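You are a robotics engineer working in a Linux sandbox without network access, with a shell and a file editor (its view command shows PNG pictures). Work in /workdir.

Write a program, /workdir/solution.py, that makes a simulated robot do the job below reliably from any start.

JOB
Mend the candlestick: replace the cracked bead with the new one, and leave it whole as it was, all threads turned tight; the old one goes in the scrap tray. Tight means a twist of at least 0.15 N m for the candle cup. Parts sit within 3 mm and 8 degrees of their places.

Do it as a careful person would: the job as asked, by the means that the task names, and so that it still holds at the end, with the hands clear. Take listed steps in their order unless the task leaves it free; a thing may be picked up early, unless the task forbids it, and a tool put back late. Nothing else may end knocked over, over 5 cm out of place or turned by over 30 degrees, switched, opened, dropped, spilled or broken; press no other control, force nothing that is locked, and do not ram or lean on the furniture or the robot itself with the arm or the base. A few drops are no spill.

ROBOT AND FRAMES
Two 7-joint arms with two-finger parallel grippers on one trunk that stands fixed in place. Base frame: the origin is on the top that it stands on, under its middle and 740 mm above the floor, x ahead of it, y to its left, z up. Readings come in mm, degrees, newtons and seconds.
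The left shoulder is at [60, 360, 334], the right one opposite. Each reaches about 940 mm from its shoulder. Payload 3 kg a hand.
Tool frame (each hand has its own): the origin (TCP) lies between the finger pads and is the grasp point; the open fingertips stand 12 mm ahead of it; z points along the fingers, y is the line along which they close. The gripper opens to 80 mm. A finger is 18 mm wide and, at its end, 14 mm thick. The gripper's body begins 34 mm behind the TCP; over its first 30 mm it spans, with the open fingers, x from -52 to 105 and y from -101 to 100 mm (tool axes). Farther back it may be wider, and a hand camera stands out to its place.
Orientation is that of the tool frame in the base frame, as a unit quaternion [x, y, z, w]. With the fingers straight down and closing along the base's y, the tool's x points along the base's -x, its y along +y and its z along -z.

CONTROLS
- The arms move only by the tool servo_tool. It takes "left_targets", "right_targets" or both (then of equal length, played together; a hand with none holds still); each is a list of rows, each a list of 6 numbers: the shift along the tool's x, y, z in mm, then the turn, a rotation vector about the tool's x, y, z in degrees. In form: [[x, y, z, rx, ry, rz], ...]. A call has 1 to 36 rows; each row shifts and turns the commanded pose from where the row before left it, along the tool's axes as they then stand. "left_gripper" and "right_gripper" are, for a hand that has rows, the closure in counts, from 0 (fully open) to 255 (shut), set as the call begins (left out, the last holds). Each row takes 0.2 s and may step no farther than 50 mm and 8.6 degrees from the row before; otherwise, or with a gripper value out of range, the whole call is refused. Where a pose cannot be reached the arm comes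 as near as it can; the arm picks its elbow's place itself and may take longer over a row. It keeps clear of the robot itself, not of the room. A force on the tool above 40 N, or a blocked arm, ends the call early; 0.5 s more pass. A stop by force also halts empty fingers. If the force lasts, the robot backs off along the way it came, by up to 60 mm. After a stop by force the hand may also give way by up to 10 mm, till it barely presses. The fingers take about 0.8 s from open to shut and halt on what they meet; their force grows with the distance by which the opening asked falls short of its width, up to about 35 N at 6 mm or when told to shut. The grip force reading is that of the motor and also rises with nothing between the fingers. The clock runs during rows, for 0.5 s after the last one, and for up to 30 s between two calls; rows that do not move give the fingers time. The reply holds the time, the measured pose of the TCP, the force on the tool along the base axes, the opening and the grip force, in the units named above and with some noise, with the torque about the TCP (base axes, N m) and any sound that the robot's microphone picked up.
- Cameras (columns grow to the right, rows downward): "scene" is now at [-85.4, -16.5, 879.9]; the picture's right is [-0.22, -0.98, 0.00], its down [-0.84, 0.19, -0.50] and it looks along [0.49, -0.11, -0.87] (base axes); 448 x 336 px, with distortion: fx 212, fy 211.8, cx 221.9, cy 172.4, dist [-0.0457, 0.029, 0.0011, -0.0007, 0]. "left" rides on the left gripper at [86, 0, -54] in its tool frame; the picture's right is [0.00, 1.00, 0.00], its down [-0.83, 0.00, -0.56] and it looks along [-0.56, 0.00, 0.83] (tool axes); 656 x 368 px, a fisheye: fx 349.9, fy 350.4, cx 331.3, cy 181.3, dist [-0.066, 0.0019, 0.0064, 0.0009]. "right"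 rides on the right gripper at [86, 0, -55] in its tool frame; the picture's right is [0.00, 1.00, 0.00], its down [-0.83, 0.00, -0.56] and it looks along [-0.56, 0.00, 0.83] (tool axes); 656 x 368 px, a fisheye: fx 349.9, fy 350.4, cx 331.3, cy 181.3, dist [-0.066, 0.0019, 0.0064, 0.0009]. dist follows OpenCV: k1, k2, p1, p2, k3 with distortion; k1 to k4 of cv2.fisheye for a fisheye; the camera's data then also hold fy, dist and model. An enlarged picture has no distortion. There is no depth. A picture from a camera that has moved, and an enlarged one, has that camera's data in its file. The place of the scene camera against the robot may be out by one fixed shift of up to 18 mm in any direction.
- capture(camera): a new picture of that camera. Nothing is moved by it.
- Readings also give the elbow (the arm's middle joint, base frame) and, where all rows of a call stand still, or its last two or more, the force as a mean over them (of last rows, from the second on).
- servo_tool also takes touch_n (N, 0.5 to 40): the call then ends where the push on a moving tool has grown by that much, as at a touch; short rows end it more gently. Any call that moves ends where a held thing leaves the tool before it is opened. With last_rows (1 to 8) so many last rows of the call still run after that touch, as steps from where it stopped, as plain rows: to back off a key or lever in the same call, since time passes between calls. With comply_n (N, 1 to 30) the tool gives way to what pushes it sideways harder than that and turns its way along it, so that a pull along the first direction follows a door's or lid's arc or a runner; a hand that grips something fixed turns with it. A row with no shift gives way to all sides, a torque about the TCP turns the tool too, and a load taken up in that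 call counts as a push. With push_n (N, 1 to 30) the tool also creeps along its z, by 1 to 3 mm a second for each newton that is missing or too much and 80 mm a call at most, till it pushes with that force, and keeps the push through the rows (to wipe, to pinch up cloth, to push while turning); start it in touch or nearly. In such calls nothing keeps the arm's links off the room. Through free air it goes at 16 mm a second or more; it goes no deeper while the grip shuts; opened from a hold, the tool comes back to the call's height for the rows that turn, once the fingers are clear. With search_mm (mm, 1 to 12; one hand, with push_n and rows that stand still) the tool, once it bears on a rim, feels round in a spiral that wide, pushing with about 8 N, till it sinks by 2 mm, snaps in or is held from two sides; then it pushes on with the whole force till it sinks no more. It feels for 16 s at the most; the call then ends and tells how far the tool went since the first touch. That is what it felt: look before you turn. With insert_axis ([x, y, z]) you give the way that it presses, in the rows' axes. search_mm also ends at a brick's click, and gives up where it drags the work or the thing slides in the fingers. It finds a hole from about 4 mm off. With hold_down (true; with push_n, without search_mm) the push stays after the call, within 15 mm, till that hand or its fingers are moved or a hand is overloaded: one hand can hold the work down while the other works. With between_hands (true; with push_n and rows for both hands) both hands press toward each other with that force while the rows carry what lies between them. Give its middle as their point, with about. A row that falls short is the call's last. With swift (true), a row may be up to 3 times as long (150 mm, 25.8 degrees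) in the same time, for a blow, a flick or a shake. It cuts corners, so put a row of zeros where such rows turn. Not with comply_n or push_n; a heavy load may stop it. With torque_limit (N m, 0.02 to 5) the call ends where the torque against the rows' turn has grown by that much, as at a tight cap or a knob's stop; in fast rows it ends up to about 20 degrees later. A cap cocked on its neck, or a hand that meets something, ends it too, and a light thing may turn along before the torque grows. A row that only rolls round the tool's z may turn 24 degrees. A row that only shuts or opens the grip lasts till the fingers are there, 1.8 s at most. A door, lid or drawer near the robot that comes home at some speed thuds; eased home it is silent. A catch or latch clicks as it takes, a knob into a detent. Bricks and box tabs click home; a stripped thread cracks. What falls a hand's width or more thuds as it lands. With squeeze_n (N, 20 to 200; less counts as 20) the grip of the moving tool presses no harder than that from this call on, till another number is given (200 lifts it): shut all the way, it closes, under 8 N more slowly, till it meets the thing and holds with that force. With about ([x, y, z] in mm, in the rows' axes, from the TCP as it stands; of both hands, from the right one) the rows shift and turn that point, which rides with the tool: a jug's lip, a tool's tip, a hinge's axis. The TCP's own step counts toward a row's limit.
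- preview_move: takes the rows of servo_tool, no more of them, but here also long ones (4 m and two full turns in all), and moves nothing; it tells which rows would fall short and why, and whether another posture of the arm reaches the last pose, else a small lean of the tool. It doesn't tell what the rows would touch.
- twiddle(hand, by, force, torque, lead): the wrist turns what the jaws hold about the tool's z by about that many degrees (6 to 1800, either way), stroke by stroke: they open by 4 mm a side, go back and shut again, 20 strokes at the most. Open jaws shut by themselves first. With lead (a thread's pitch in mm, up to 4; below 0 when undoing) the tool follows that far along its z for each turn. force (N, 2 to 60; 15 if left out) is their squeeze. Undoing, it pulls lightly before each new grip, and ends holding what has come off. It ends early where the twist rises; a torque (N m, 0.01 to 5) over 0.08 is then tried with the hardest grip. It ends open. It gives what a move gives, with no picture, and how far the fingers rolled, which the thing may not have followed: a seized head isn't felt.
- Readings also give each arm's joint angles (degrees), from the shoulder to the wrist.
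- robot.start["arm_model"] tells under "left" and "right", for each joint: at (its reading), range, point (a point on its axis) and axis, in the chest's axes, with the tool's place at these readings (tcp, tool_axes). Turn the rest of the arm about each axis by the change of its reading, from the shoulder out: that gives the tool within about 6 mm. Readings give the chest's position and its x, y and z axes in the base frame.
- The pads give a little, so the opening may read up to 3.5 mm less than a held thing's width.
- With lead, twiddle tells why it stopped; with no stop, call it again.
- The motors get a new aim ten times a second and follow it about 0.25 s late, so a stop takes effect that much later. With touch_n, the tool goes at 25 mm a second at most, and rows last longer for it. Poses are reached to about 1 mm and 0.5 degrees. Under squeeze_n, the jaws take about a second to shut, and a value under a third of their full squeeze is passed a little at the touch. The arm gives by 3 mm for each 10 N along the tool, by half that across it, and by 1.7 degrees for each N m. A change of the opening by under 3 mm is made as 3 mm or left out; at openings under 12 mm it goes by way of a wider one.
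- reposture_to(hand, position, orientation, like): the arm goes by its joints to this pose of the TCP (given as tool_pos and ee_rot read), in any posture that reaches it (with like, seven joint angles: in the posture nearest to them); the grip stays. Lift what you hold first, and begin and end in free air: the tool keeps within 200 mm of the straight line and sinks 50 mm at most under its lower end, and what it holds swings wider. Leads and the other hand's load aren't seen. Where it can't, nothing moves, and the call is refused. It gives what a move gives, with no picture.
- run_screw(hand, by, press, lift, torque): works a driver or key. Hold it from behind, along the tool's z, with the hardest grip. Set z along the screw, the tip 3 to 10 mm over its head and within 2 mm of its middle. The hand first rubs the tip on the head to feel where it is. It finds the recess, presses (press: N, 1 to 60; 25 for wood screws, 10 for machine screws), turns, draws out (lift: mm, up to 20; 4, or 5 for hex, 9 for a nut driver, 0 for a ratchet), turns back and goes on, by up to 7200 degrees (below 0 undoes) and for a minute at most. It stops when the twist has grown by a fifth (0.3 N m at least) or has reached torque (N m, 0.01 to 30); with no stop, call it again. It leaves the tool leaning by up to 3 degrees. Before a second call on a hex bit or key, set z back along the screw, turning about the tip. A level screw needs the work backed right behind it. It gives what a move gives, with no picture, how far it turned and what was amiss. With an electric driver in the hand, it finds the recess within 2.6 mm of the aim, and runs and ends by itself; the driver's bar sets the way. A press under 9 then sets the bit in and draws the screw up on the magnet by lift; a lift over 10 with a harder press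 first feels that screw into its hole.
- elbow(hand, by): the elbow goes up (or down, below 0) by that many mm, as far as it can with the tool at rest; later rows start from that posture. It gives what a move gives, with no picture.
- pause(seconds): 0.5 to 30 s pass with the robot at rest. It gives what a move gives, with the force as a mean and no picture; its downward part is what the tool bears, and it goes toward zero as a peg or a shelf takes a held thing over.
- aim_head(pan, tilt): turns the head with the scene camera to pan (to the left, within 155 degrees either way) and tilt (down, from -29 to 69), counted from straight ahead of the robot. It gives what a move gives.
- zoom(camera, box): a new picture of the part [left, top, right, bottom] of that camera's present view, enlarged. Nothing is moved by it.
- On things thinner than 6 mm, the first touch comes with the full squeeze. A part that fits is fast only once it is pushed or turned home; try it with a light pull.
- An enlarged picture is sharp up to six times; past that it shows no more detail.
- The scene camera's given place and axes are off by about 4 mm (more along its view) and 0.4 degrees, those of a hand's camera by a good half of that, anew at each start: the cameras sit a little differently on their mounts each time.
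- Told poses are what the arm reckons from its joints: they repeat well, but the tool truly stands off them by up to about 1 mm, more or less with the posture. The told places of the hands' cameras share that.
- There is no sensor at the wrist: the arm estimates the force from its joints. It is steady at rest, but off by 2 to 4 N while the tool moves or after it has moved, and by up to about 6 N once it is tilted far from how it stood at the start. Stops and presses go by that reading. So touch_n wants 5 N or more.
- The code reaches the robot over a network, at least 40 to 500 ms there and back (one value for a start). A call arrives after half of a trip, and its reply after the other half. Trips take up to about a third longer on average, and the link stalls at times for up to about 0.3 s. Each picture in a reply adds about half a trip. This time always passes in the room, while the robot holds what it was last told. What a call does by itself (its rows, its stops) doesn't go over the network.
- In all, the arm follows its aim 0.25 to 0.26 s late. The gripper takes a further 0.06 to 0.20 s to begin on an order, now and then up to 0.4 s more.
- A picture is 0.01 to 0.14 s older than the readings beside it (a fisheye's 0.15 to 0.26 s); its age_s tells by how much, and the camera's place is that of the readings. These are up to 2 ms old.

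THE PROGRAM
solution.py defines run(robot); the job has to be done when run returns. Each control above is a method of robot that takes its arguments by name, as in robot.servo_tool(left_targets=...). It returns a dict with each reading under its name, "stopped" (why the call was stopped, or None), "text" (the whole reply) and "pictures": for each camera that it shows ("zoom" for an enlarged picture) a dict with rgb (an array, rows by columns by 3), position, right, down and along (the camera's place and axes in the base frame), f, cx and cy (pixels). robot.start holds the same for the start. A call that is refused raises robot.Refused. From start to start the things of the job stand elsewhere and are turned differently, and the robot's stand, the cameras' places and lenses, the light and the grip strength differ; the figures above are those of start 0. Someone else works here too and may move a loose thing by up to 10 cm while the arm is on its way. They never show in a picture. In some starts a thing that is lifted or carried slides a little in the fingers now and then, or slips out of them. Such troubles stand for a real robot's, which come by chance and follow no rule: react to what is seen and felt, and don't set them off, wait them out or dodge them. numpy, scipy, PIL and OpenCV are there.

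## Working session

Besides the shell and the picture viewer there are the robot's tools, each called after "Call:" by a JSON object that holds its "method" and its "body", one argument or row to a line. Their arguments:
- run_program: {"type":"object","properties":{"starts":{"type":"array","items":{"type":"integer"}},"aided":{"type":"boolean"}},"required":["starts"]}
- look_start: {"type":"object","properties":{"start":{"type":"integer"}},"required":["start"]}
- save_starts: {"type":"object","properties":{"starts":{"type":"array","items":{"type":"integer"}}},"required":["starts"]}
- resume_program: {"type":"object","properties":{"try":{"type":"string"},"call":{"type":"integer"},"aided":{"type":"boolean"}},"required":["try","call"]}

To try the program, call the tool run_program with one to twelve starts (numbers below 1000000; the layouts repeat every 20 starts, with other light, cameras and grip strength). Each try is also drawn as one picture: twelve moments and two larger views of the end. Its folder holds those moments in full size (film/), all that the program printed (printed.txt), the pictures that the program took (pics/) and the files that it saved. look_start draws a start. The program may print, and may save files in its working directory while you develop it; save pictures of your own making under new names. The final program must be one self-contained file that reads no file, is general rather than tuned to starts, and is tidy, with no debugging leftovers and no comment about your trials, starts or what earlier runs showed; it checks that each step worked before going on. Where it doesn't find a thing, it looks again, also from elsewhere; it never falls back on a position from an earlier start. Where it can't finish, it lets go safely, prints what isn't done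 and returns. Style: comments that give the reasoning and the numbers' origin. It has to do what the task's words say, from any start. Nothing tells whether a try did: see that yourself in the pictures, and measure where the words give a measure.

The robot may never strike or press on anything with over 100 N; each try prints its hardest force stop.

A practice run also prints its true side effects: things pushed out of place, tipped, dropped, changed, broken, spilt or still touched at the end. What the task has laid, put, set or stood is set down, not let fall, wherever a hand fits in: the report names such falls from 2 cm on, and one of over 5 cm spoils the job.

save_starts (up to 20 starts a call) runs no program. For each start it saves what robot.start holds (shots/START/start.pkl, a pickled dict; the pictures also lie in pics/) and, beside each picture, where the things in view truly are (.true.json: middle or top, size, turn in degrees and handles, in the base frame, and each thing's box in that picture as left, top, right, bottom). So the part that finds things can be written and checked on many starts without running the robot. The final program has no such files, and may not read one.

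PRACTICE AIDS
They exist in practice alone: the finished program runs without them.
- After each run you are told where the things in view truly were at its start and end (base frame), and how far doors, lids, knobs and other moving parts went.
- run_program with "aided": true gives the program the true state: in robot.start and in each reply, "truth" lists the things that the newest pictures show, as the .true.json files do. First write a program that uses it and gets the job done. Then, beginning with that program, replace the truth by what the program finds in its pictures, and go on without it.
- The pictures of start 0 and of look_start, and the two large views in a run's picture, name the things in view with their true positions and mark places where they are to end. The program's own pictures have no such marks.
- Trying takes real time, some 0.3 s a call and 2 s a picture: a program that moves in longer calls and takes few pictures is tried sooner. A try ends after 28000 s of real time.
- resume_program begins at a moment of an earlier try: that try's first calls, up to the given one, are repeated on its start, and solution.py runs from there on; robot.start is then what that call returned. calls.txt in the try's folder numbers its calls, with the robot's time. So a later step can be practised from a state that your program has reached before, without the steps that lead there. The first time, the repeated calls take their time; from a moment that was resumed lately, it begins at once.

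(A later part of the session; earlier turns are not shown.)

```bash
cd /workdir; cat dev/p5_steps.py; cat dev/debug.py dev/build.sh dev/lib.py dev/ed.py
```

```text
WHOLE = (NEW, YELLOW, CUP)
PITCH = 1.0  # of the cup's thread
LEAD_IN = 155.3  # the cup's height when it rests on the start of its thread; on the rod's tip it is 158
PUSH = 28.0  # the loose foot slips at 0.15 N m by its own weight, at about 0.4 N m under this push
FIRM = 22.0  # the most that is pressed without feedback: in a stiff posture it comes to 32 N
STEADY = 16.0  # this push keeps the foot in its place while the thread runs free
STEP = 6.0  # degrees; once the cup is down, each such step adds 0.07 N m
TIGHT = 0.22  # the 0.15 N m that are asked for, and the error of a mean of six readings
PARKED = (35, -20, -75, 105, -20, 80, 0)  # the right arm leans away, the narrow side of its shoulder toward the work


class Job(Bench):
    """The steps of the job. Each one either does its part or raises a Setback."""

    def __init__(self, robot):
        super().__init__(robot)
        self.calibrated = self.scrapped = self.tight = self.done = False
        self.regrip = False  # the held part has to be set down and taken anew
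        self.twists = []  # the torque as read after each clockwise turn of the cup

    # The hand

    def clasp(self):
        self.arm.grip(0)
        log("clasp", self.arm.width)
        if not self.gripping():
            raise Setback("the fingers shut on nothing")

    def hold(self, part, middle, axis=UP):
        """Notes that the part that was seen at this pose is now in the fingers, which centre it."""
        middle = (middle - self.arm.position) @ self.arm.rotation
        self.held = Held(part, np.array([middle[0], self.off_centre, middle[2]]), axis @ self.arm.rotation)
        self.regrip = False
        self.loose.pop(part, None)
        if part in self.stack:
            self.stack.remove(part)

    def release(self):
        self.held = None
        self.arm.grip(OPEN)

    def held_middle(self):
        return self.arm.position + self.arm.rotation @ self.held.middle

    def calibrate(self):
        """Finds how the hand camera really sits from views of the foot and cup all round. The
        told pose is off by up to 4 mm, and the beads pass over the rod with only 1 mm to spare."""
        self.hover()
        low, high = self.wrist_range()
        views = []
        for heading in np.linspace(high - (high - low) / 9, low, 3):
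            self.checked(self.arm.roll_to(heading, opening=OPEN))
            views.append(self.watch_stick())
        self.reach(at_height(self.stick, CUP.seat + CUP.ahead), facing(yaw_of(self.arm.rotation)))
        views.append(self.look())

        def scene(x):
            for view in views:
                view.remount(x[:6])
            return [(view, part, self.stick + [*x[6:], part.seat], UP) for view in views for part in (FOOT, CUP)]

        x, shares = fit_outlines(scene, np.array([3, 3, 4, 0.3, 0.3, 0.3, 10, 10]))
        log("mount", x, shares)
        if min(shares) < 0.35:
            raise Setback("the views of the candlestick do not agree")
        self.mount, self.stick = x[:6], self.stick + [*x[6:], 0]
        self.calibrated = True

    # Parts on the table

    def pick(self, part):
        middle, axis, view = self.locate(part)

        def cost(rotation):
            """A part that lies is gripped so that tilting the hand can stand it up."""
            own = axis @ rotation
            left = angle(facing(0, np.clip(plumb_tilt(own), *TILTS)) @ own, UP)
            return left + 10 * (not self.sits_well(part, part.ahead * UP, own))

        rotation = self.plan(middle, part.ahead, (0, TILTS[1], -25, TILTS[0]), part, cost)
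        # Aslant, 6 mm keep the fingertips' corners off the table and the cup's flange between the pads.
        ahead = part.ahead if angle(axis @ rotation, -UP) < 1 else 6.0
        lean = 0.1 if part.colour == "gold" and axis[2] < 0.99 else 0.0
        views = [view]
        for above in (70, 0):
            point = self.tcp_for(middle, rotation, ahead) + above * UP
            if above:
                self.travel(point, rotation, opening=OPEN)
            else:
                self.reach(point, rotation)
            # Views from several heights give the place by parallax, to about 0.3 mm.
            views.append(self.look())
            middle, axis, share = measure(views, part, middle, axis, np.diag([5, 5, 2]), lean, (5, 2, 1))
            log("pick", part.name, middle, axis, share)
            if share < 0.35:
                raise Setback(f"the {part.name} is not where it lay")
        self.arm.settle(self.tcp_for(middle, rotation, ahead), rotation)
        self.clasp()
        self.hold(part, middle, axis)

    def set_down(self, place):
        """Sets the held part down, as nearly upright as the hand can tilt, and sees where it stays."""
        part = self.held.part
        tilt = np.clip(plumb_tilt(self.held.axis), *TILTS)
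        # The lesser tilt is for a tray, whose rim the gripper's body has to clear.
        rotation = self.plan(at_height(place, self.floor(place) + part.half), self.held.middle[2], (tilt, max(tilt, -35)))

        def resting():
            middle = at_height(place, self.floor(place) + part.lift(rotation @ self.held.axis))
            return middle - rotation @ self.held.middle

        self.travel(resting() + 45 * UP, rotation)  # over anything that may have come to lie there
        self.see_held(self.look())
        # The force reading may feign a touch, but hardly twice. A stop comes 0.3 s late, so the end is slow.
        for gap, pace in ((4, 5), (4, 5), (-5, 1.2)):
            if self.arm.position[2] > resting()[2] + gap + 2:
                self.arm.move((resting() + gap * UP, rotation), pace=pace, touch_n=7)
                self.checked(None)
                log("lowered", self.arm.position - resting(), self.arm.read("wrist_force"))
        if self.arm.position[2] > resting()[2] + 6:
            raise Setback(f"something is under the {part.name}")
        self.loose[part] = self.held_middle()
        self.release()
        self.rise()
        self.locate(part)

    def discard(self):
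        self.rise()
        near = self.scrap[0] if self.scrap else None
        _, self.scrap = self.search("scrap tray", near, lambda view: find_tray(view, True))
        if flat(self.scrap[0] - self.arm.position) < 25:  # else it may be partly out of view: the next step looks again
            self.set_down(self.scrap[0])
            self.scrapped = tray_gap(self.scrap, self.loose[CRACKED]) < -10

    # Parts on the rod

    def take_off(self, part):
        self.hover()
        # From above, the rod's tip would meet the palm before the pads got round the cracked bead.
        tilt, ahead = (-50, 4.0) if part is CRACKED else (0, part.ahead)
        rotation = self.plan(at_height(self.stick, part.seat), ahead, (tilt,), FOOT)
        self.travel(self.tcp_for(at_height(self.stick, part.seat + 55), rotation, ahead), rotation, opening=OPEN)
        self.watch_stick()
        middle = at_height(self.stick, part.seat)
        self.reach(self.tcp_for(middle, rotation, ahead), rotation)
        self.arm.settle(self.tcp_for(middle, rotation, ahead), rotation)
        self.clasp()
        self.hold(part, middle)
        self.rise(ROD_TOP + part.half + 25, pace=10)
        self.see_held(self.look())

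    def upright(self, rotation):
        """The rotation, leaned so that the held part's axis is plumb."""
        axis = rotation @ self.held.axis
        return turn(unit(np.cross(axis, UP) + 1e-12) * angle(axis, UP)) @ rotation

    def thread(self, rotation):
        """Lowers the held part over the rod's tip, as far as it goes. Returns whether it went on."""
        part = self.held.part

        def pose(height):
            aim = self.upright(rotation)
            return at_height(self.stick, height) - aim @ self.held.middle, aim

        self.travel(*pose(ROD_TOP + part.half + 7))
        self.see_held(self.watch_stick())
        self.arm.settle(*pose(ROD_TOP + part.half + 4))
        # A bead goes to its seat, or till the rod's tip is 2.5 mm from the palm; it slides the rest.
        by_palm = ROD_TOP - (PALM - 2.5 + self.held.middle[2]) / abs(self.held.axis[2])
        home, slack = (LEAD_IN, 1.2) if part is CUP else (max(part.seat, by_palm), 3.0)
        # 12 N push a part that is up to 2 mm off down the tip's chamfer; else the hand feels round.
        stopped = self.arm.move(pose(max(by_palm, home - 8)), pace=3, touch_n=12)
        self.checked(None)
        log("thread", self.held_middle() - self.stick, home, stopped and stopped[:70])
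        if self.held_middle()[2] > home + slack:
            self.arm.play([STILL] * 2, push_n=12, search_mm=4, insert_axis=(-UP @ self.arm.rotation).tolist())
            self.checked(None)
            self.arm.press(-12)
            log("felt", self.held_middle() - self.stick)
        self.watch_stick()
        return self.held_middle()[2] < home + slack and flat(self.held_middle() - self.stick) < 5

    def put_on(self):
        part = self.held.part
        self.see_held(self.hover())
        if not self.sits_well(*self.held):
            return
        if part is CUP:
            low, high = self.wrist_range()
            rotation = facing(self.arm.bearing(self.stick) + high)
        else:
            rotation = self.plan(at_height(self.stick, part.seat + 10), part.ahead, (plumb_tilt(self.held.axis),), FOOT)
        if not (self.thread(rotation) or self.thread(rotation)):
            raise Setback(f"the {part.name} does not go on the rod")
        self.held = None
        self.stack.append(part)
        if part is CUP:
            # Only its thread holds the cup, so it gets its first stroke before the fingers open.
            self.stroke(high - low, 6)
            if self.comes_off():
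                raise Setback("the cup's thread did not take")
        self.release()
        if part is not CUP and self.on_rod(self.hover(), part, part.seat) is None:
            raise Setback(f"the {part.name} is not on its seat")

    # The cup's thread

    def wrist_range(self):
        """The headings between which the hand, now over the candlestick, can roll clear of the robot."""
        def free(heading):
            rotation = facing(self.arm.bearing(self.stick) + heading)
            return self.arm.can_reach([(at_height(self.stick, z), rotation) for z in (TRAVEL, CUP.seat + CUP.ahead)])

        low, high = (next(filter(free, order), 0) for order in (HEADINGS, reversed(HEADINGS)))
        if high - low < 75:
            raise OutOfReach("the hand has no room to turn the cup")
        return low, high

    def cup_height(self, view, expected):
        height = self.on_rod(view, CUP, expected)
        if height is None:
            raise Setback("the cup is not on the rod")
        return height

    def come_to_cup(self):
        """Brings the open fingers round the cup. Returns its height and the wrist's range."""
        height = self.cup_height(self.hover(), (CUP.seat + LEAD_IN) / 2)
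        low, high = self.wrist_range()
        rotation = facing(yaw_of(self.arm.rotation))
        self.reach(self.tcp_for(at_height(self.stick, height), rotation, CUP.ahead), rotation)
        return height, low, high

    def take_cup(self, heading, height):
        """Winds the open hand back to a heading and grips the cup, wherever the last stroke has
        left the foot. Returns the cup's height."""
        self.checked(self.arm.roll_to(heading, opening=OPEN))
        height = self.cup_height(self.watch_stick(), height)
        rotation = facing(self.arm.bearing(self.stick) + heading)
        self.arm.settle(self.tcp_for(at_height(self.stick, height), rotation, CUP.ahead), rotation)
        self.clasp()
        return height

    def roll_cup(self, rows, **options):
        return self.arm.play(rows, about=[0, self.off_centre, 0], **options)

    def stroke(self, degrees, push):
        """Turns the cup, clockwise above nought, leaning on it so that the foot stays put."""
        self.checked(self.arm.press(push))
        self.checked(self.roll_cup(roll_rows(degrees, min(23.5, abs(degrees) / 6))))
        if degrees > 0:
            self.twists.append(self.arm.read("torque")[2])
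        log("stroke", degrees, self.arm.read("wrist_force"), self.arm.read("torque")[2])
        self.checked(self.arm.press(PITCH * degrees / 360 / GIVE - push))

    def comes_off(self):
        """Tries the cup with a pull of 5 mm. If it is free, and so now held, the bead under it stays
        behind; if not, either the arm gives or the whole candlestick comes along."""
        before = self.arm.position[2]
        self.checked(self.arm.play([[0, 0, -1, 0, 0, 0]] * 5 + [STILL]))
        bead = self.on_rod(self.look(), YELLOW, YELLOW.seat + 2) or YELLOW.seat
        free = (self.arm.position[2] - before) - (bead - YELLOW.seat) > 2.5
        log("pull", self.arm.position[2] - before, bead, self.arm.read("wrist_force"))
        if free:
            self.hold(CUP, self.arm.position + self.arm.rotation @ [0, 0, CUP.ahead])
        else:
            self.checked(self.arm.play([[0, 0, 1.25, 0, 0, 0]] * 4))
        return free

    def unscrew(self):
        height, low, high = self.come_to_cup()
        for _ in range(12 * 360 // (high - low)):  # twice the turns that the thread has
            height = self.take_cup(low, height)
            if height < CUP.seat + 1:  # it may still be tight, so the turn begins slowly and under a firm push
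                self.stroke(-45, FIRM)
            self.stroke(self.arm.heading() - high, STEADY)
            height += PITCH * (high - low) / 360
            if height > LEAD_IN - 1 and self.comes_off():
                self.rise(pace=8)
                self.see_held(self.watch_stick())
                return
            self.release()
        raise Setback("the cup does not come off")

    def twist(self):
        """How much the last six readings exceed those of the free thread. Each is off by about
        0.09 N m, anew after each move, so only a mean over several steps tells."""
        return np.mean(self.twists[-6:]) - np.median(self.twists[:-6]) if len(self.twists) > 11 else 0.0

    def tighten(self, span):
        """Turns the gripped cup step by step under the whole push, till it is fast or the wrist is at its end."""
        self.checked(self.arm.press(FIRM))
        for _ in range(int(span / STEP)):
            self.checked(self.roll_cup([[0, 0, 0, 0, 0, STEP]], push_n=PUSH))
            self.twists.append(self.arm.read("torque")[2])
            log("step", self.arm.heading(), self.twists[-1], self.twist(), self.arm.read("wrist_force"), self.arm.position)
            if self.twist() > TIGHT:
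                break
        self.checked(self.arm.press(-PUSH))
        log("eased", self.arm.read("wrist_force"))

    def screw_down(self):
        height, low, high = self.come_to_cup()
        slow = 0  # degrees turned in steps
        for _ in range(12 * 360 // (high - low)):
            expected, height = height, self.take_cup(high, height)
            # The height is seen to about 0.3 mm, which is 110 degrees: so much is left for the steps.
            free = min(high - low, 360 * (height - CUP.seat) / PITCH - 130)
            if free > 60 and height < expected + 0.6:
                self.stroke(free, STEADY)
                height -= PITCH * free / 360
            else:
                self.tighten(high - low)
                slow += high - low
            self.release()
            if slow and self.twist() > TIGHT:
                self.tight = self.cup_height(self.watch_stick(), height) < CUP.seat + 2
                log("twist", self.twist(), self.tight)
                if not self.tight:  # fast, but not down: it is cocked, and has to be started anew
                    self.unscrew()
                return
            if slow > 800 and height < CUP.seat + 0.45:
                raise Unfinished("the foot slips before the cup is tight")
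        raise Setback("the cup does not go down")

    # The whole job

    def inspect(self):
        """A last look at the scrap tray and at the candlestick."""
        place, _, _ = self.locate(CRACKED)
        self.scrapped = tray_gap(self.scrap, place) < -10
        height = self.on_rod(self.hover(), CUP, CUP.seat)
        self.tight = height is not None and height < CUP.seat + 2
        self.done = self.scrapped and self.tight

    def step(self):
        """Does what comes next, going by where the parts are."""
        missing = [part for part in WHOLE if part not in self.stack]
        if not self.calibrated:
            self.calibrate()
        elif self.held and self.held.part is CRACKED:
            self.discard()
        elif self.held and self.held.part is missing[0] and not self.regrip and self.sits_well(*self.held):
            self.put_on()
        elif self.held:
            self.set_down(self.free_spot())
        elif CRACKED in self.stack and CUP in self.stack:
            self.unscrew()
        elif CRACKED in self.stack:
            self.take_off(self.stack[-1])
        elif not self.scrapped:
            self.pick(CRACKED)
        elif missing:
            self.pick(missing[0])
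        elif not self.tight:
            self.screw_down()
        else:
            self.inspect()

    def take_stock(self):
        """After a setback: frees the hand, and sees where the candlestick and the part in question are."""
        self.shunned.append(self.arm.heading())
        if self.held and self.gripping():
            self.regrip = True
            self.rise(pace=10)
            self.hover()
            return
        lost = self.held and self.held.part
        if lost:
            self.loose[lost] = self.held_middle()
            if all(part.seat < lost.seat for part in self.stack) and flat(self.loose[lost] - self.stick) < 30:
                self.stack.append(lost)  # it may well have fallen onto the rod
        self.release()
        self.arm.call("pause", seconds=2)  # for what has fallen to come to rest
        self.rise()
        view = self.hover()
        if self.calibrated and self.stack:
            top = self.stack[-1]
            if self.on_rod(view, top, (top.seat + LEAD_IN) / 2 if top is CUP else top.seat) is None:
                lost = self.stack.pop()
                self.loose[lost] = self.stick
            else:
                self.loose.pop(top, None)
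        if lost in self.loose:
            self.locate(lost)

    def mend(self):
        self.survey()
        with suppress(self.robot.Refused):  # it has no part in the job, and only makes room
            Arm(self.robot, "right").fold(PARKED)
        setbacks, shaken = 0, False
        for _ in range(90):  # 14 steps do it when nothing goes wrong
            try:
                if shaken:
                    self.take_stock()
                else:
                    self.step()
                    if not self.held:
                        self.shunned = []
                shaken = False
            except (Setback, self.robot.Refused, ValueError) as why:  # the last is a fit that has run wild
                print(f"Setback: {why}")
                log("SETBACK", repr(why))
                setbacks, shaken = setbacks + 1, True
            if self.done or setbacks > 20:
                break
        if not self.done:
            raise Unfinished("too much has gone wrong")

    def withdraw(self):
        """Sets down what is still in the hand, and takes the hand clear."""
        with suppress(Setback, Unfinished, self.robot.Refused):
            if self.held and self.gripping():
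                self.set_down(self.free_spot())
        with suppress(Setback, self.robot.Refused):
            if self.held and self.gripping():
                self.arm.move((at_height(self.arm.position, 12), self.arm.rotation), pace=5, touch_n=6)
            self.release()
            self.rise(TRAVEL + 100)

    def undone(self):
        left = [f"the {part.name} is not on the rod" for part in WHOLE if part not in self.stack]
        left += ["the cracked bead is not in the scrap tray"] * (not self.scrapped)
        return "; ".join(left + ["the cup is not tight"] * (not self.tight)) or "the last check"


def run(robot):
    job = Job(robot)
    try:
        job.mend()
        print("The candlestick is mended.")
    except Unfinished as why:
        print(f"Stopped, since {why}. Not done: {job.undone()}.")
    finally:
        job.withdraw()


# ---- debug harness (not part of the final program) ----
import time as _time
_LAST = {}
def _fmt(v):
    if isinstance(v, (np.ndarray, list, tuple)):
        return "[" + " ".join(_fmt(x) for x in v) + "]"
    if isinstance(v, (float, np.floating)):
        return f"{v:.2f}"
    return str(v)
def log(*a):
    t = ""
    if "truth" in _LAST:
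        T = {x["name"]: x for x in _LAST["truth"] if "centre" in x}
        t = " ||" + "".join(f" {k}{[int(v) for v in T[n]['centre']]}y{T[n]['yaw']:.0f}" + (f"t{T[n]['tilt']}" if T[n]["tilt"] else "")
                            for k, n in (("F", "candlestick foot"), ("C", "candle cup"), ("Y", "large yellow bead"), ("K", "cracked bead"), ("N", "new bead")) if n in T).replace(" ", " ").replace(", ", ",")
    with open("log.txt", "a") as f:
        f.write(f"{_LAST.get('n', 0)} {_LAST.get('time_s', 0)} " + " ".join(_fmt(x) for x in a) + t + "\n")
class _Spy:
    def __init__(self, robot):
        self._r, self.start, self.Refused = robot, robot.start, robot.Refused
    def __getattr__(self, name):
        def call(**given):
            reply = getattr(self._r, name)(**given)
            _LAST["n"] = _LAST.get("n", 0) + 1
            if name == "preview_move":
                if "fall short" in reply["text"]: log("veto", reply["text"][26:130])
                return reply
            _LAST.update(reply)
            if "search_mm" in given: log("search:", reply["text"].split("time_s")[0][:400].replace("\n", " "))
            odd = [l[:160] for l in reply["text"].split("\n") if any(w in l for w in ("heard", "out of reach", "short by", "left the tool", "passed its limit", "blocked"))]
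            if odd: log("!!", name, odd, reply.get("left_joint angles"))
            return reply
        return call
_run = run
def run(robot):
    _run(_Spy(robot))
    print("cpu", round(_time.process_time(), 1))
#!/bin/sh
# build.sh [extra files]: the program with the debug harness
cd /workdir; cat dev/p1_vision.py dev/p2_find.py dev/p3_arm.py dev/p4_job.py dev/p5_steps.py "$@" dev/debug.py > solution.py; python3 -c "import ast;ast.parse(open('solution.py').read())"
import sys,glob,json,numpy as np,cv2
sys.path.insert(0,'/workdir/dev')
from cam import load
def log(*a): pass
for f in ('p1_vision','p2_find','p3_arm','p4_job'): exec(open(f'/workdir/dev/{f}.py').read())
def pic(run,n): return load(f'/workdir/runs/{run}/pics/{n:03d}_left.png')
def pics(run): return sorted(int(f.split('/')[-1].split('_')[0]) for f in glob.glob(f'/workdir/runs/{run}/pics/*_left.png'))
def mount_of(run):
    l=[l for l in open(f'/workdir/runs/{run}/log.txt') if ' mount ' in l][-1]
    return np.array(l.split('[')[1].split(']')[0].split(),float)[:6]
def draw(view,items,s=2,reach=2):
    im=cv2.resize(view.picture['rgb'][...,::-1],None,fx=s,fy=s,interpolation=cv2.INTER_CUBIC)
    for part,c,a in items:
        fr=frame_about(a); loc,_=part.limb((view.eye-c)@fr)
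        for u in view.project(c+loc@fr.T): cv2.circle(im,tuple(np.round((u+.5)*s-.5).astype(int)),0,(255,0,0),-1)
        _,uv,_,_=view.edges(part,c,a,reach)
        for u in uv: cv2.circle(im,tuple(np.round((u+.5)*s-.5).astype(int)),0,(0,255,0),-1)
    return im
import pickle
def tool_pose(run,view):
    st=load(f'/workdir/runs/{run}/pics/000_left.png'); S=pickle.load(open(f'/workdir/shots/{int(run.split("start")[1])%20}/start.pkl','rb'))
    R0=Rotation.from_quat(S['left_ee_rot']).as_matrix(); ax=camera_axes(st); tic=((np.array(S['left_tool_pos'])-st['position'])@ax, ax.T@R0)
    ax=camera_axes(view.picture); return view.picture['position']+ax@tic[0], ax@tic[1]
def sub(p, old, new):
    p='/workdir/dev/'+p; s=open(p).read(); assert s.count(old)==1, (p, old[:60], s.count(old)); open(p,'w').write(s.replace(old,new))
def between(p, a, b, new):
    p='/workdir/dev/'+p; s=open(p).read(); i=s.index(a); j=s.index(b,i); open(p,'w').write(s[:i]+new+s[j:])
```

```bash
cd /workdir/runs; for s in 16 17; do echo "=== $s"; cat 016_start$s/log.txt | grep -v "veto\| clasp \| step \| stroke " | sed 's/||.*//' | cut -c1-260 | head -75; done
```

```text
=== 16
2 0 survey 504.00 [169.32 -132.52 0.00] [[272.00 204.00 0.00] 120] [[336.00 -284.00 0.00] 102] [333.49 -280.03 20.00] 
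4 3.3 plan [169.32 -132.52 195.00] 31.84 45.00 -0.00 [36.00 1.00 5.10 110.50 -0.10 68.50 41.10] 
16 13.8 mount [0.85 -0.00 2.43 0.00 -0.00 -0.01 -1.04 0.75] [0.80 0.72 0.78 0.77 0.80 0.74 0.82 0.79] 
17 13.8 plan [174.11 -130.91 195.00] 31.98 -180.00 -0.00 [41.70 10.20 34.60 136.40 -10.00 35.40 -173.40] 
19 15.2 on_rod cup [-0.00 0.01 148.76] 0.75 
24 18.6 on_rod cup [-0.02 -0.01 149.10] 0.77 
37 36.2 on_rod cup [-0.00 -0.01 149.73] 0.79 
50 52.6 on_rod cup [-0.02 -0.01 150.17] 0.79 
60 65.8 on_rod cup [0.05 0.01 151.11] 0.80 
70 79.4 on_rod cup [0.01 -0.02 152.11] 0.79 
79 91.5 on_rod cup [-0.04 0.00 152.79] 0.82 
89 104.7 on_rod cup [0.01 0.00 153.61] 0.80 
96 113.2 on_rod yellow bead [-0.22 0.30 120.58] 0.61 
96 113.2 pull 3.30 120.58 [1.10 -0.60 -7.20] 
100 119.0 on_rod cup [0.00 -0.01 154.38] 0.83 
109 130.1 on_rod yellow bead [-0.04 0.03 117.87] 0.63 
109 130.1 pull 3.80 117.87 [0.60 0.30 -1.00] 
111 131.8 held cup [[0.00 0.13 11.97] [0.22 0.03] 0.63] [[0.21 0.13 11.83] [1.33 -0.22] 0.66] 
112 131.8 plan [210.00 0.00 19.00] 48.00 90.00 -0.22 [78.90 4.10 -1.80 135.80 0.70 40.10 89.30] 
114 134.7 held cup [[0.01 0.13 11.99] [0.23 0.02] 0.67] [[0.22 0.12 11.83] [1.31 -0.07] 0.67] 
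115 137.6 lowered [-0.20 -0.30 5.10] [1.30 -0.90 -1.50] 
116 139.7 lowered [-0.10 -0.30 0.30] [2.10 -1.20 1.10] 
119 142.6 plan [209.90 -0.30 195.00] 48.00 90.00 -0.00 [75.70 -13.70 -8.80 156.90 -3.00 36.70 92.10] 
121 143.6 sight cup [209.58 -0.04 18.98] [0.00 0.00 1.00] 0.95 
122 143.6 plan [172.42 -130.37 195.00] 31.99 90.00 -0.00 [75.50 -13.50 -8.50 156.80 -3.70 36.50 92.60] 
125 145.7 plan [172.60 -130.51 118.00] 47.98 90.00 -0.00 [79.40 4.20 -2.40 135.80 0.70 40.10 89.90] 
134 156.6 held yellow bead [[0.25 0.00 0.30] [0.20 0.25] 0.83] [[-0.16 0.09 0.66] [-0.15 -0.10] 0.85] 
135 156.6 plan [290.00 -60.00 12.00] 46.80 60.00 -0.20 [83.00 6.60 -5.90 136.20 1.40 37.60 88.90] 
137 159.8 held yellow bead [[0.25 0.06 0.36] [0.20 0.26] 0.93] [[-0.38 0.14 0.85] [0.02 -0.44] 0.92] 
138 162.6 lowered [0.25 -0.03 4.41] [0.10 0.10 -0.50] 
139 164.2 lowered [0.25 0.07 0.11] [0.70 -0.30 0.00] 
142 167.5 plan [290.25 -59.93 195.00] 47.99 60.00 -0.00 [74.40 0.60 -13.10 140.30 0.10 39.50 60.10] 
144 168.5 sight yellow bead [290.16 -60.25 11.99] [0.00 0.00 1.00] 1.00 
145 168.5 plan [172.27 -130.24 195.00] 31.98 60.00 -0.00 [74.30 0.60 -13.10 140.60 0.50 38.80 59.20] 
148 170.4 plan [172.52 -130.35 90.00] 47.99 60.00 -50.00 [80.80 4.00 -3.60 136.10 0.00 39.50 60.30] 
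157 182.9 held cracked bead [[0.66 -0.00 2.89] [43.60 0.33] 0.72] [[-1.18 -0.06 4.77] [43.60 0.33] 0.79] 
159 184.0 plan [272.00 204.00 195.00] 30.67 60.00 -0.00 [67.90 23.20 -4.40 110.60 35.20 87.00 30.90] 
160 187.8 !! servo_tool [stopped in row 13 (left hand): the arm was blocked (forearm on something outside); the commanded pose is now the measured one] [61.20 -37.00 -27.90 173.80 -19.00 46.10 73.80] 
160 187.8 SETBACK Setback('stopped in row 13 (left hand): the arm was blocked (forearm on something outside); the commanded pose is now the measured one') 
161 188.8 !! servo_tool [stopped in row 2 (left hand): the arm was blocked (forearm on something outside); the commanded pose is now the measured one] [61.20 -37.20 -27.50 173.70 -18.90 46.70 73.80] 
161 188.8 SETBACK Setback('stopped in row 2 (left hand): the arm was blocked (forearm on something outside); the commanded pose is now the measured one') 
162 189.7 !! servo_tool [stopped in row 2 (left hand): the arm was blocked (forearm on something outside); the commanded pose is now the measured one] [61.30 -37.40 -27.00 173.60 -18.80 47.50 73.90] 
162 189.7 SETBACK Setback('stopped in row 2 (left hand): the arm was blocked (forearm on something outside); the commanded pose is now the measured one') 
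163 190.6 !! servo_tool [stopped in row 2 (left hand): the arm was blocked (forearm on something outside); the commanded pose is now the measured one] [61.30 -37.50 -26.80 173.50 -18.80 48.00 73.90] 
163 190.6 SETBACK Setback('stopped in row 2 (left hand): the arm was blocked (forearm on something outside); the commanded pose is now the measured one') 
164 191.6 !! servo_tool [stopped in row 2 (left hand): the arm was blocked (forearm on something outside); the commanded pose is now the measured one] [61.30 -37.60 -26.50 173.40 -18.70 48.60 74.00] 
164 191.6 SETBACK Setback('stopped in row 2 (left hand): the arm was blocked (forearm on something outside); the commanded pose is now the measured one') 
165 192.6 !! servo_tool [stopped in row 2 (left hand): the arm was blocked (forearm on something outside); the commanded pose is now the measured one] [61.40 -37.70 -26.10 173.20 -18.50 49.50 74.00] 
165 192.6 SETBACK Setback('stopped in row 2 (left hand): the arm was blocked (forearm on something outside); the commanded pose is now the measured one') 
166 193.6 !! servo_tool [stopped in row 2 (left hand): the arm was blocked (forearm on something outside); the commanded pose is now the measured one] [61.40 -37.90 -25.70 173.00 -18.40 50.20 74.10] 
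166 193.6 SETBACK Setback('stopped in row 2 (left hand): the arm was blocked (forearm on something outside); the commanded pose is now the measured one') 
167 193.6 plan [172.34 -129.64 195.00] 30.15 15.00 -0.00 [61.40 -37.90 -25.70 173.00 -18.40 50.20 74.10] 
170 196.8 plan [272.00 204.00 195.00] 30.68 15.00 -0.00 [95.30 3.90 -18.10 136.40 1.60 39.50 14.00] 
171 200.8 !! servo_tool [stopped in row 13 (left hand): the arm was blocked (forearm on something outside); the commanded pose is now the measured one] [65.30 -36.60 -24.00 173.50 -21.00 42.80 33.00] 
171 200.8 SETBACK Setback('stopped in row 13 (left hand): the arm was blocked (forearm on something outside); the commanded pose is now the measured one') 
172 200.8 plan [172.65 -130.30 195.00] 30.06 -30.00 -0.00 [65.30 -36.60 -24.00 173.50 -21.00 42.80 33.00] 
175 203.8 plan [272.00 204.00 195.00] 30.67 -30.00 -0.00 [96.90 4.30 -19.80 136.10 2.40 39.60 -31.60] 
176 207.3 !! servo_tool [stopped in row 13 (left hand): the arm was blocked (forearm on something outside); the commanded pose is now the measured one] [70.20 -37.30 -29.70 172.70 -25.50 44.40 -8.60] 
176 207.3 SETBACK Setback('stopped in row 13 (left hand): the arm was blocked (forearm on something outside); the commanded pose is now the measured one') 
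177 207.3 plan [172.36 -129.81 195.00] 30.05 -75.00 -0.00 [70.20 -37.30 -29.70 172.70 -25.50 44.40 -8.60] 
180 210.3 plan [272.00 204.00 195.00] 30.68 -75.00 -0.00 [104.80 4.40 -27.60 136.10 3.20 39.90 -77.40] 
181 213.4 !! servo_tool [stopped in row 12 (left hand): the arm was blocked (forearm on something outside); the commanded pose is now the measured one] [77.40 -37.10 -34.60 171.70 -29.10 44.40 -50.10] 
181 213.4 SETBACK Setback('stopped in row 12 (left hand): the arm was blocked (forearm on something outside); the commanded pose is now the measured one') 
182 213.4 plan [172.58 -130.14 195.00] 30.01 -120.00 -0.00 [77.40 -37.10 -34.60 171.70 -29.10 44.40 -50.10] 
185 216.2 plan [272.00 204.00 195.00] 30.68 -120.00 -0.00 [113.80 5.00 -36.60 136.10 4.40 39.60 -123.20] 
186 219.9 !! servo_tool [stopped in row 12 (left hand): the arm was blocked (forearm on something outside); the commanded pose is now the measured one] [81.10 -35.70 -36.00 170.30 -29.90 44.00 -93.70] 
186 219.9 SETBACK Setback('stopped in row 12 (left hand): the arm was blocked (forearm on something outside); the commanded pose is now the measured one') 
187 219.9 plan [172.86 -130.33 195.00] 29.99 -165.00 -0.00 [81.10 -35.70 -36.00 170.30 -29.90 44.00 -93.70] 
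192 222.8 plan [272.00 204.00 195.00] 22.08 -150.00 -0.00 [117.50 5.60 -40.30 135.80 5.60 40.30 -169.10] 
193 226.1 !! servo_tool [stopped in row 12 (left hand): the arm was blocked (forearm on something outside); the commanded pose is now the measured one] [82.20 -36.50 -40.20 172.70 -36.20 46.30 -123.40] 
193 226.1 SETBACK Setback('stopped in row 12 (left hand): the arm was blocked (forearm on something outside); the commanded pose is now the measured one') 
194 227.8 !! servo_tool [stopped in row 2 (left hand): the arm was blocked (forearm on something outside); the commanded pose is now the measured one] [78.00 -35.10 -34.90 173.00 -31.90 44.80 -126.40] 
194 227.8 SETBACK Setback('stopped in row 2 (left hand): the arm was blocked (forearm on something outside); the commanded pose is now the measured one') 
195 229.6 !! servo_tool [stopped in row 3 (left hand): the arm was blocked (forearm on something outside); the commanded pose is now the measured one] [74.20 -36.20 -29.60 173.00 -27.60 46.20 -129.10] 
195 229.6 SETBACK Setback('stopped in row 3 (left hand): the arm was blocked (forearm on something outside); the commanded pose is now the measured one') 
=== 17
2 0 survey 544.00 [205.11 -211.58 0.00] [[320.00 196.00 0.00] 120] [[384.00 -300.00 0.00] 114] [380.41 -296.15 20.00] 
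4 4.2 plan [205.11 -211.58 195.00] 31.79 45.00 -0.00 [33.50 17.30 7.00 96.10 -2.20 66.60 41.00] 
7 7.8 plan [218.98 -219.08 195.00] 32.00 45.00 -0.00 [53.60 18.00 22.90 117.90 -9.80 45.70 51.60] 
19 21.4 mount [-1.02 2.36 0.68 -0.02 0.20 0.10 -0.65 2.86] [0.79 0.73 0.79 0.78 0.78 0.79 0.82 0.81] 
20 21.4 plan [222.50 -220.85 195.00] 32.00 -180.00 -0.00 [24.50 36.30 53.90 112.60 -38.20 50.80 -155.60] 
22 25.5 !! elbow [left hand out of reach, approached as far as the arm can: row 1] [45.70 21.60 30.20 114.40 -14.10 47.50 -170.70] 
23 25.5 on_rod cup [-0.06 -0.00 149.15] 0.77 
28 30.6 on_rod cup [-0.05 -0.01 148.97] 0.79 
41 51.0 on_rod cup [-0.04 -0.00 149.77] 0.79 
54 70.9 on_rod cup [-0.05 -0.01 150.64] 0.80 
64 86.8 on_rod cup [-0.13 -0.04 151.48] 0.80 
74 102.9 on_rod cup [-0.09 -0.03 152.02] 0.80 
84 119.1 on_rod cup [-0.10 -0.04 153.01] 0.81 
94 135.3 on_rod cup [-0.12 -0.03 153.44] 0.81 
104 151.8 on_rod cup [-0.06 -0.02 154.18] 0.81 
113 165.1 on_rod yellow bead [0.05 0.12 119.75] 0.58 
113 165.1 pull 2.30 119.75 [-0.70 1.10 -7.30] 
117 172.3 on_rod cup [-0.06 -0.02 155.08] 0.81 
126 185.8 on_rod yellow bead [0.06 0.09 117.69] 0.58 
126 185.8 pull 5.00 117.69 [-2.00 -1.70 -2.90] 
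128 188.1 held cup [[-0.01 0.23 11.64] [0.03 -0.22] 0.71] [[-0.58 0.22 12.00] [1.24 -0.05] 0.71] 
129 188.1 plan [190.00 -90.00 19.00] 48.00 90.00 -0.03 [98.40 20.60 -25.50 114.70 11.90 47.00 82.00] 
131 192.1 held cup [[-0.01 0.21 11.70] [0.03 -0.21] 0.70] [[-0.65 0.22 12.11] [1.41 -0.21] 0.71] 
132 195.6 lowered [-0.15 0.31 4.46] [-1.90 0.60 -1.30] 
133 198.0 lowered [0.05 0.01 0.36] [-1.20 0.90 -0.80] 
136 201.5 plan [190.00 -89.95 195.00] 47.99 90.00 -0.00 [101.10 -1.10 -27.20 142.40 -0.50 38.70 90.40] 
138 203.2 sight cup [190.33 -90.18 18.98] [0.00 0.00 1.00] 0.97 
139 203.2 plan [224.79 -221.65 195.00] 31.98 90.00 -0.00 [101.00 -0.90 -27.20 142.30 -0.40 38.70 89.70] 
142 206.1 plan [224.68 -221.34 118.00] 47.99 90.00 -0.00 [98.60 20.90 -25.70 114.30 12.10 47.20 82.30] 
151 220.0 held yellow bead [[-0.46 0.25 2.19] [-0.26 0.20] 0.88] [[-0.43 0.26 2.17] [0.14 -0.23] 0.88] 
152 220.0 plan [340.00 -150.00 12.00] 47.38 75.00 0.26 [98.60 22.90 -25.60 114.60 13.30 45.50 81.70] 
154 224.2 held yellow bead [[-0.46 0.13 2.23] [-0.27 0.20] 0.78] [[-0.14 0.11 2.01] [-0.35 0.24] 0.77] 
155 227.5 lowered [0.12 -0.36 4.74] [-0.40 1.20 0.20] 
156 230.1 lowered [0.02 -0.36 -0.36] [0.40 1.80 1.20] 
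159 233.9 plan [340.02 -150.36 195.00] 47.99 75.00 -0.00 [88.20 17.40 -27.70 119.70 10.60 45.00 67.70] 
161 235.7 sight yellow bead [339.79 -150.58 11.98] [0.00 0.00 1.00] 1.00 
162 235.7 plan [224.81 -221.26 195.00] 31.99 75.00 -0.00 [87.70 17.60 -27.30 119.30 11.60 45.50 67.20] 
165 238.6 plan [224.77 -221.00 90.00] 47.99 75.00 -50.00 [95.70 20.50 -22.70 114.20 10.70 47.40 67.90] 
174 254.4 held cracked bead [[-0.40 -0.01 3.22] [43.83 -0.19] 0.53] [[-3.00 0.21 6.04] [43.83 -0.19] 0.79] 
176 256.3 plan [320.00 196.00 195.00] 39.48 75.00 -0.00 [69.90 33.20 -10.50 95.90 47.90 85.30 41.50] 
177 261.7 !! servo_tool [stopped in row 17 (left hand): the arm was blocked (forearm on something outside); the commanded pose is now the measured one] [42.30 -29.30 -11.30 170.30 -7.20 39.20 79.90] 
177 261.7 SETBACK Setback('stopped in row 17 (left hand): the arm was blocked (forearm on something outside); the commanded pose is now the measured one') 
178 261.7 plan [224.68 -220.91 195.00] 30.19 30.00 -0.00 [42.30 -29.30 -11.30 170.30 -7.20 39.20 79.90] 
181 266.4 plan [320.00 196.00 195.00] 39.48 30.00 -0.00 [70.70 18.90 3.70 114.50 -1.10 46.50 30.70] 
184 271.6 plan [332.00 196.00 20.00] 42.99 30.00 -35.00 [42.50 -30.60 -12.70 170.80 -10.80 39.50 37.60] 
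186 275.6 held cracked bead [[-3.00 0.20 6.10] [43.83 -0.18] 0.78] [[-2.87 0.19 5.99] [43.83 -0.18] 0.78] 
187 279.0 lowered [0.06 -0.28 3.35] [-0.60 0.60 -0.40] 
188 281.5 lowered [-0.24 -0.58 -3.45] [-0.10 0.20 0.00] 
191 285.0 plan [331.74 195.46 195.00] 41.52 30.00 -0.00 [49.70 -7.30 -25.90 147.20 10.50 72.40 17.60] 
193 287.5 sight cracked bead [336.92 195.23 19.93] [0.00 0.00 1.00] 0.83 
194 287.5 plan [380.41 -296.15 195.00] 43.95 30.00 -0.00 [44.20 -28.40 -15.50 169.00 -11.50 39.00 38.20] 
196 292.3 sight new bead [390.47 -300.40 19.92] [0.00 0.00 1.00] 1.00 
197 292.3 plan [390.47 -300.40 19.92] 41.46 60.00 15.00 [64.30 40.50 -0.50 79.30 0.40 60.30 29.90] 
199 296.1 pick new bead [391.20 -300.41 19.26] [0.00 0.00 1.00] 0.98 
201 300.8 pick new bead [391.12 -300.34 19.36] [0.00 0.00 1.00] 0.39 
206 307.2 plan [224.18 -221.01 195.00] 32.00 60.00 -0.00 [75.50 56.20 -12.80 82.50 -5.20 35.70 69.40] 
208 311.4 held new bead [[0.57 0.17 5.37] [-14.89 -0.12] 0.83] [[0.32 0.16 5.58] [-14.89 -0.12] 0.83] 
209 311.4 plan [224.53 -221.36 100.00] 47.99 60.00 15.06 [77.40 18.90 -3.30 114.60 1.60 46.60 59.20] 
211 314.1 held new bead [[0.56 0.15 5.38] [-14.89 -0.12] 0.79] [[0.17 0.16 5.72] [-14.89 -0.12] 0.82] 
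215 323.6 thread [-0.67 0.16 101.26] 100.81 None 
218 325.3 plan [224.41 -221.17 195.00] 31.99 60.00 -0.00 [87.00 27.20 -11.50 120.40 -18.30 26.90 78.50] 
220 327.9 on_rod new bead [0.03 -0.44 88.72] 0.94 
221 327.9 plan [339.79 -150.58 195.00] 47.99 60.00 -0.00 [78.30 19.00 -4.20 114.50 1.60 46.60 59.10] 
223 330.6 sight yellow bead [339.54 -150.76 11.98] [0.00 0.00 1.00] 1.00 
224 330.6 plan [339.54 -150.76 11.98] 47.99 60.00 -0.00 [69.80 15.90 -8.90 119.40 3.80 44.90 57.10] 
226 333.4 pick yellow bead [339.90 -150.58 11.32] [0.00 0.00 1.00] 1.00 
228 337.9 pick yellow bead [339.88 -150.60 11.62] [0.00 0.00 1.00] 0.85 
233 343.7 plan [224.30 -221.21 195.00] 31.99 60.00 -0.00 [68.50 37.90 -6.60 117.30 9.40 25.20 53.30] 
235 347.6 held yellow bead [[0.92 0.21 1.07] [0.00 0.00] 0.84] [[0.37 0.26 1.51] [0.18 0.53] 0.83] 
236 347.6 plan [224.52 -221.30 128.00] 48.00 60.00 -0.00 [76.70 18.80 -2.60 114.60 1.50 46.40 58.90] 
238 350.0 held yellow bead [[0.92 0.21 1.11] [0.01 0.01] 0.78] [[0.59 0.23 1.35] [0.06 0.40] 0.80] 
242 358.5 thread [0.01 -0.77 117.99] 118.00 stopped in row 16 (left hand): the force on the tool changed by as muc 
245 360.3 plan [224.69 -221.25 195.00] 32.00 60.00 -0.00 [78.10 27.00 -4.00 115.20 2.60 37.90 58.30] 
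247 362.1 on_rod yellow bead [0.02 -0.64 117.32] 0.86 
248 362.1 plan [190.33 -90.18 195.00] 48.00 60.00 -0.00 [78.00 19.00 -3.90 114.40 1.50 46.60 59.10] 
```

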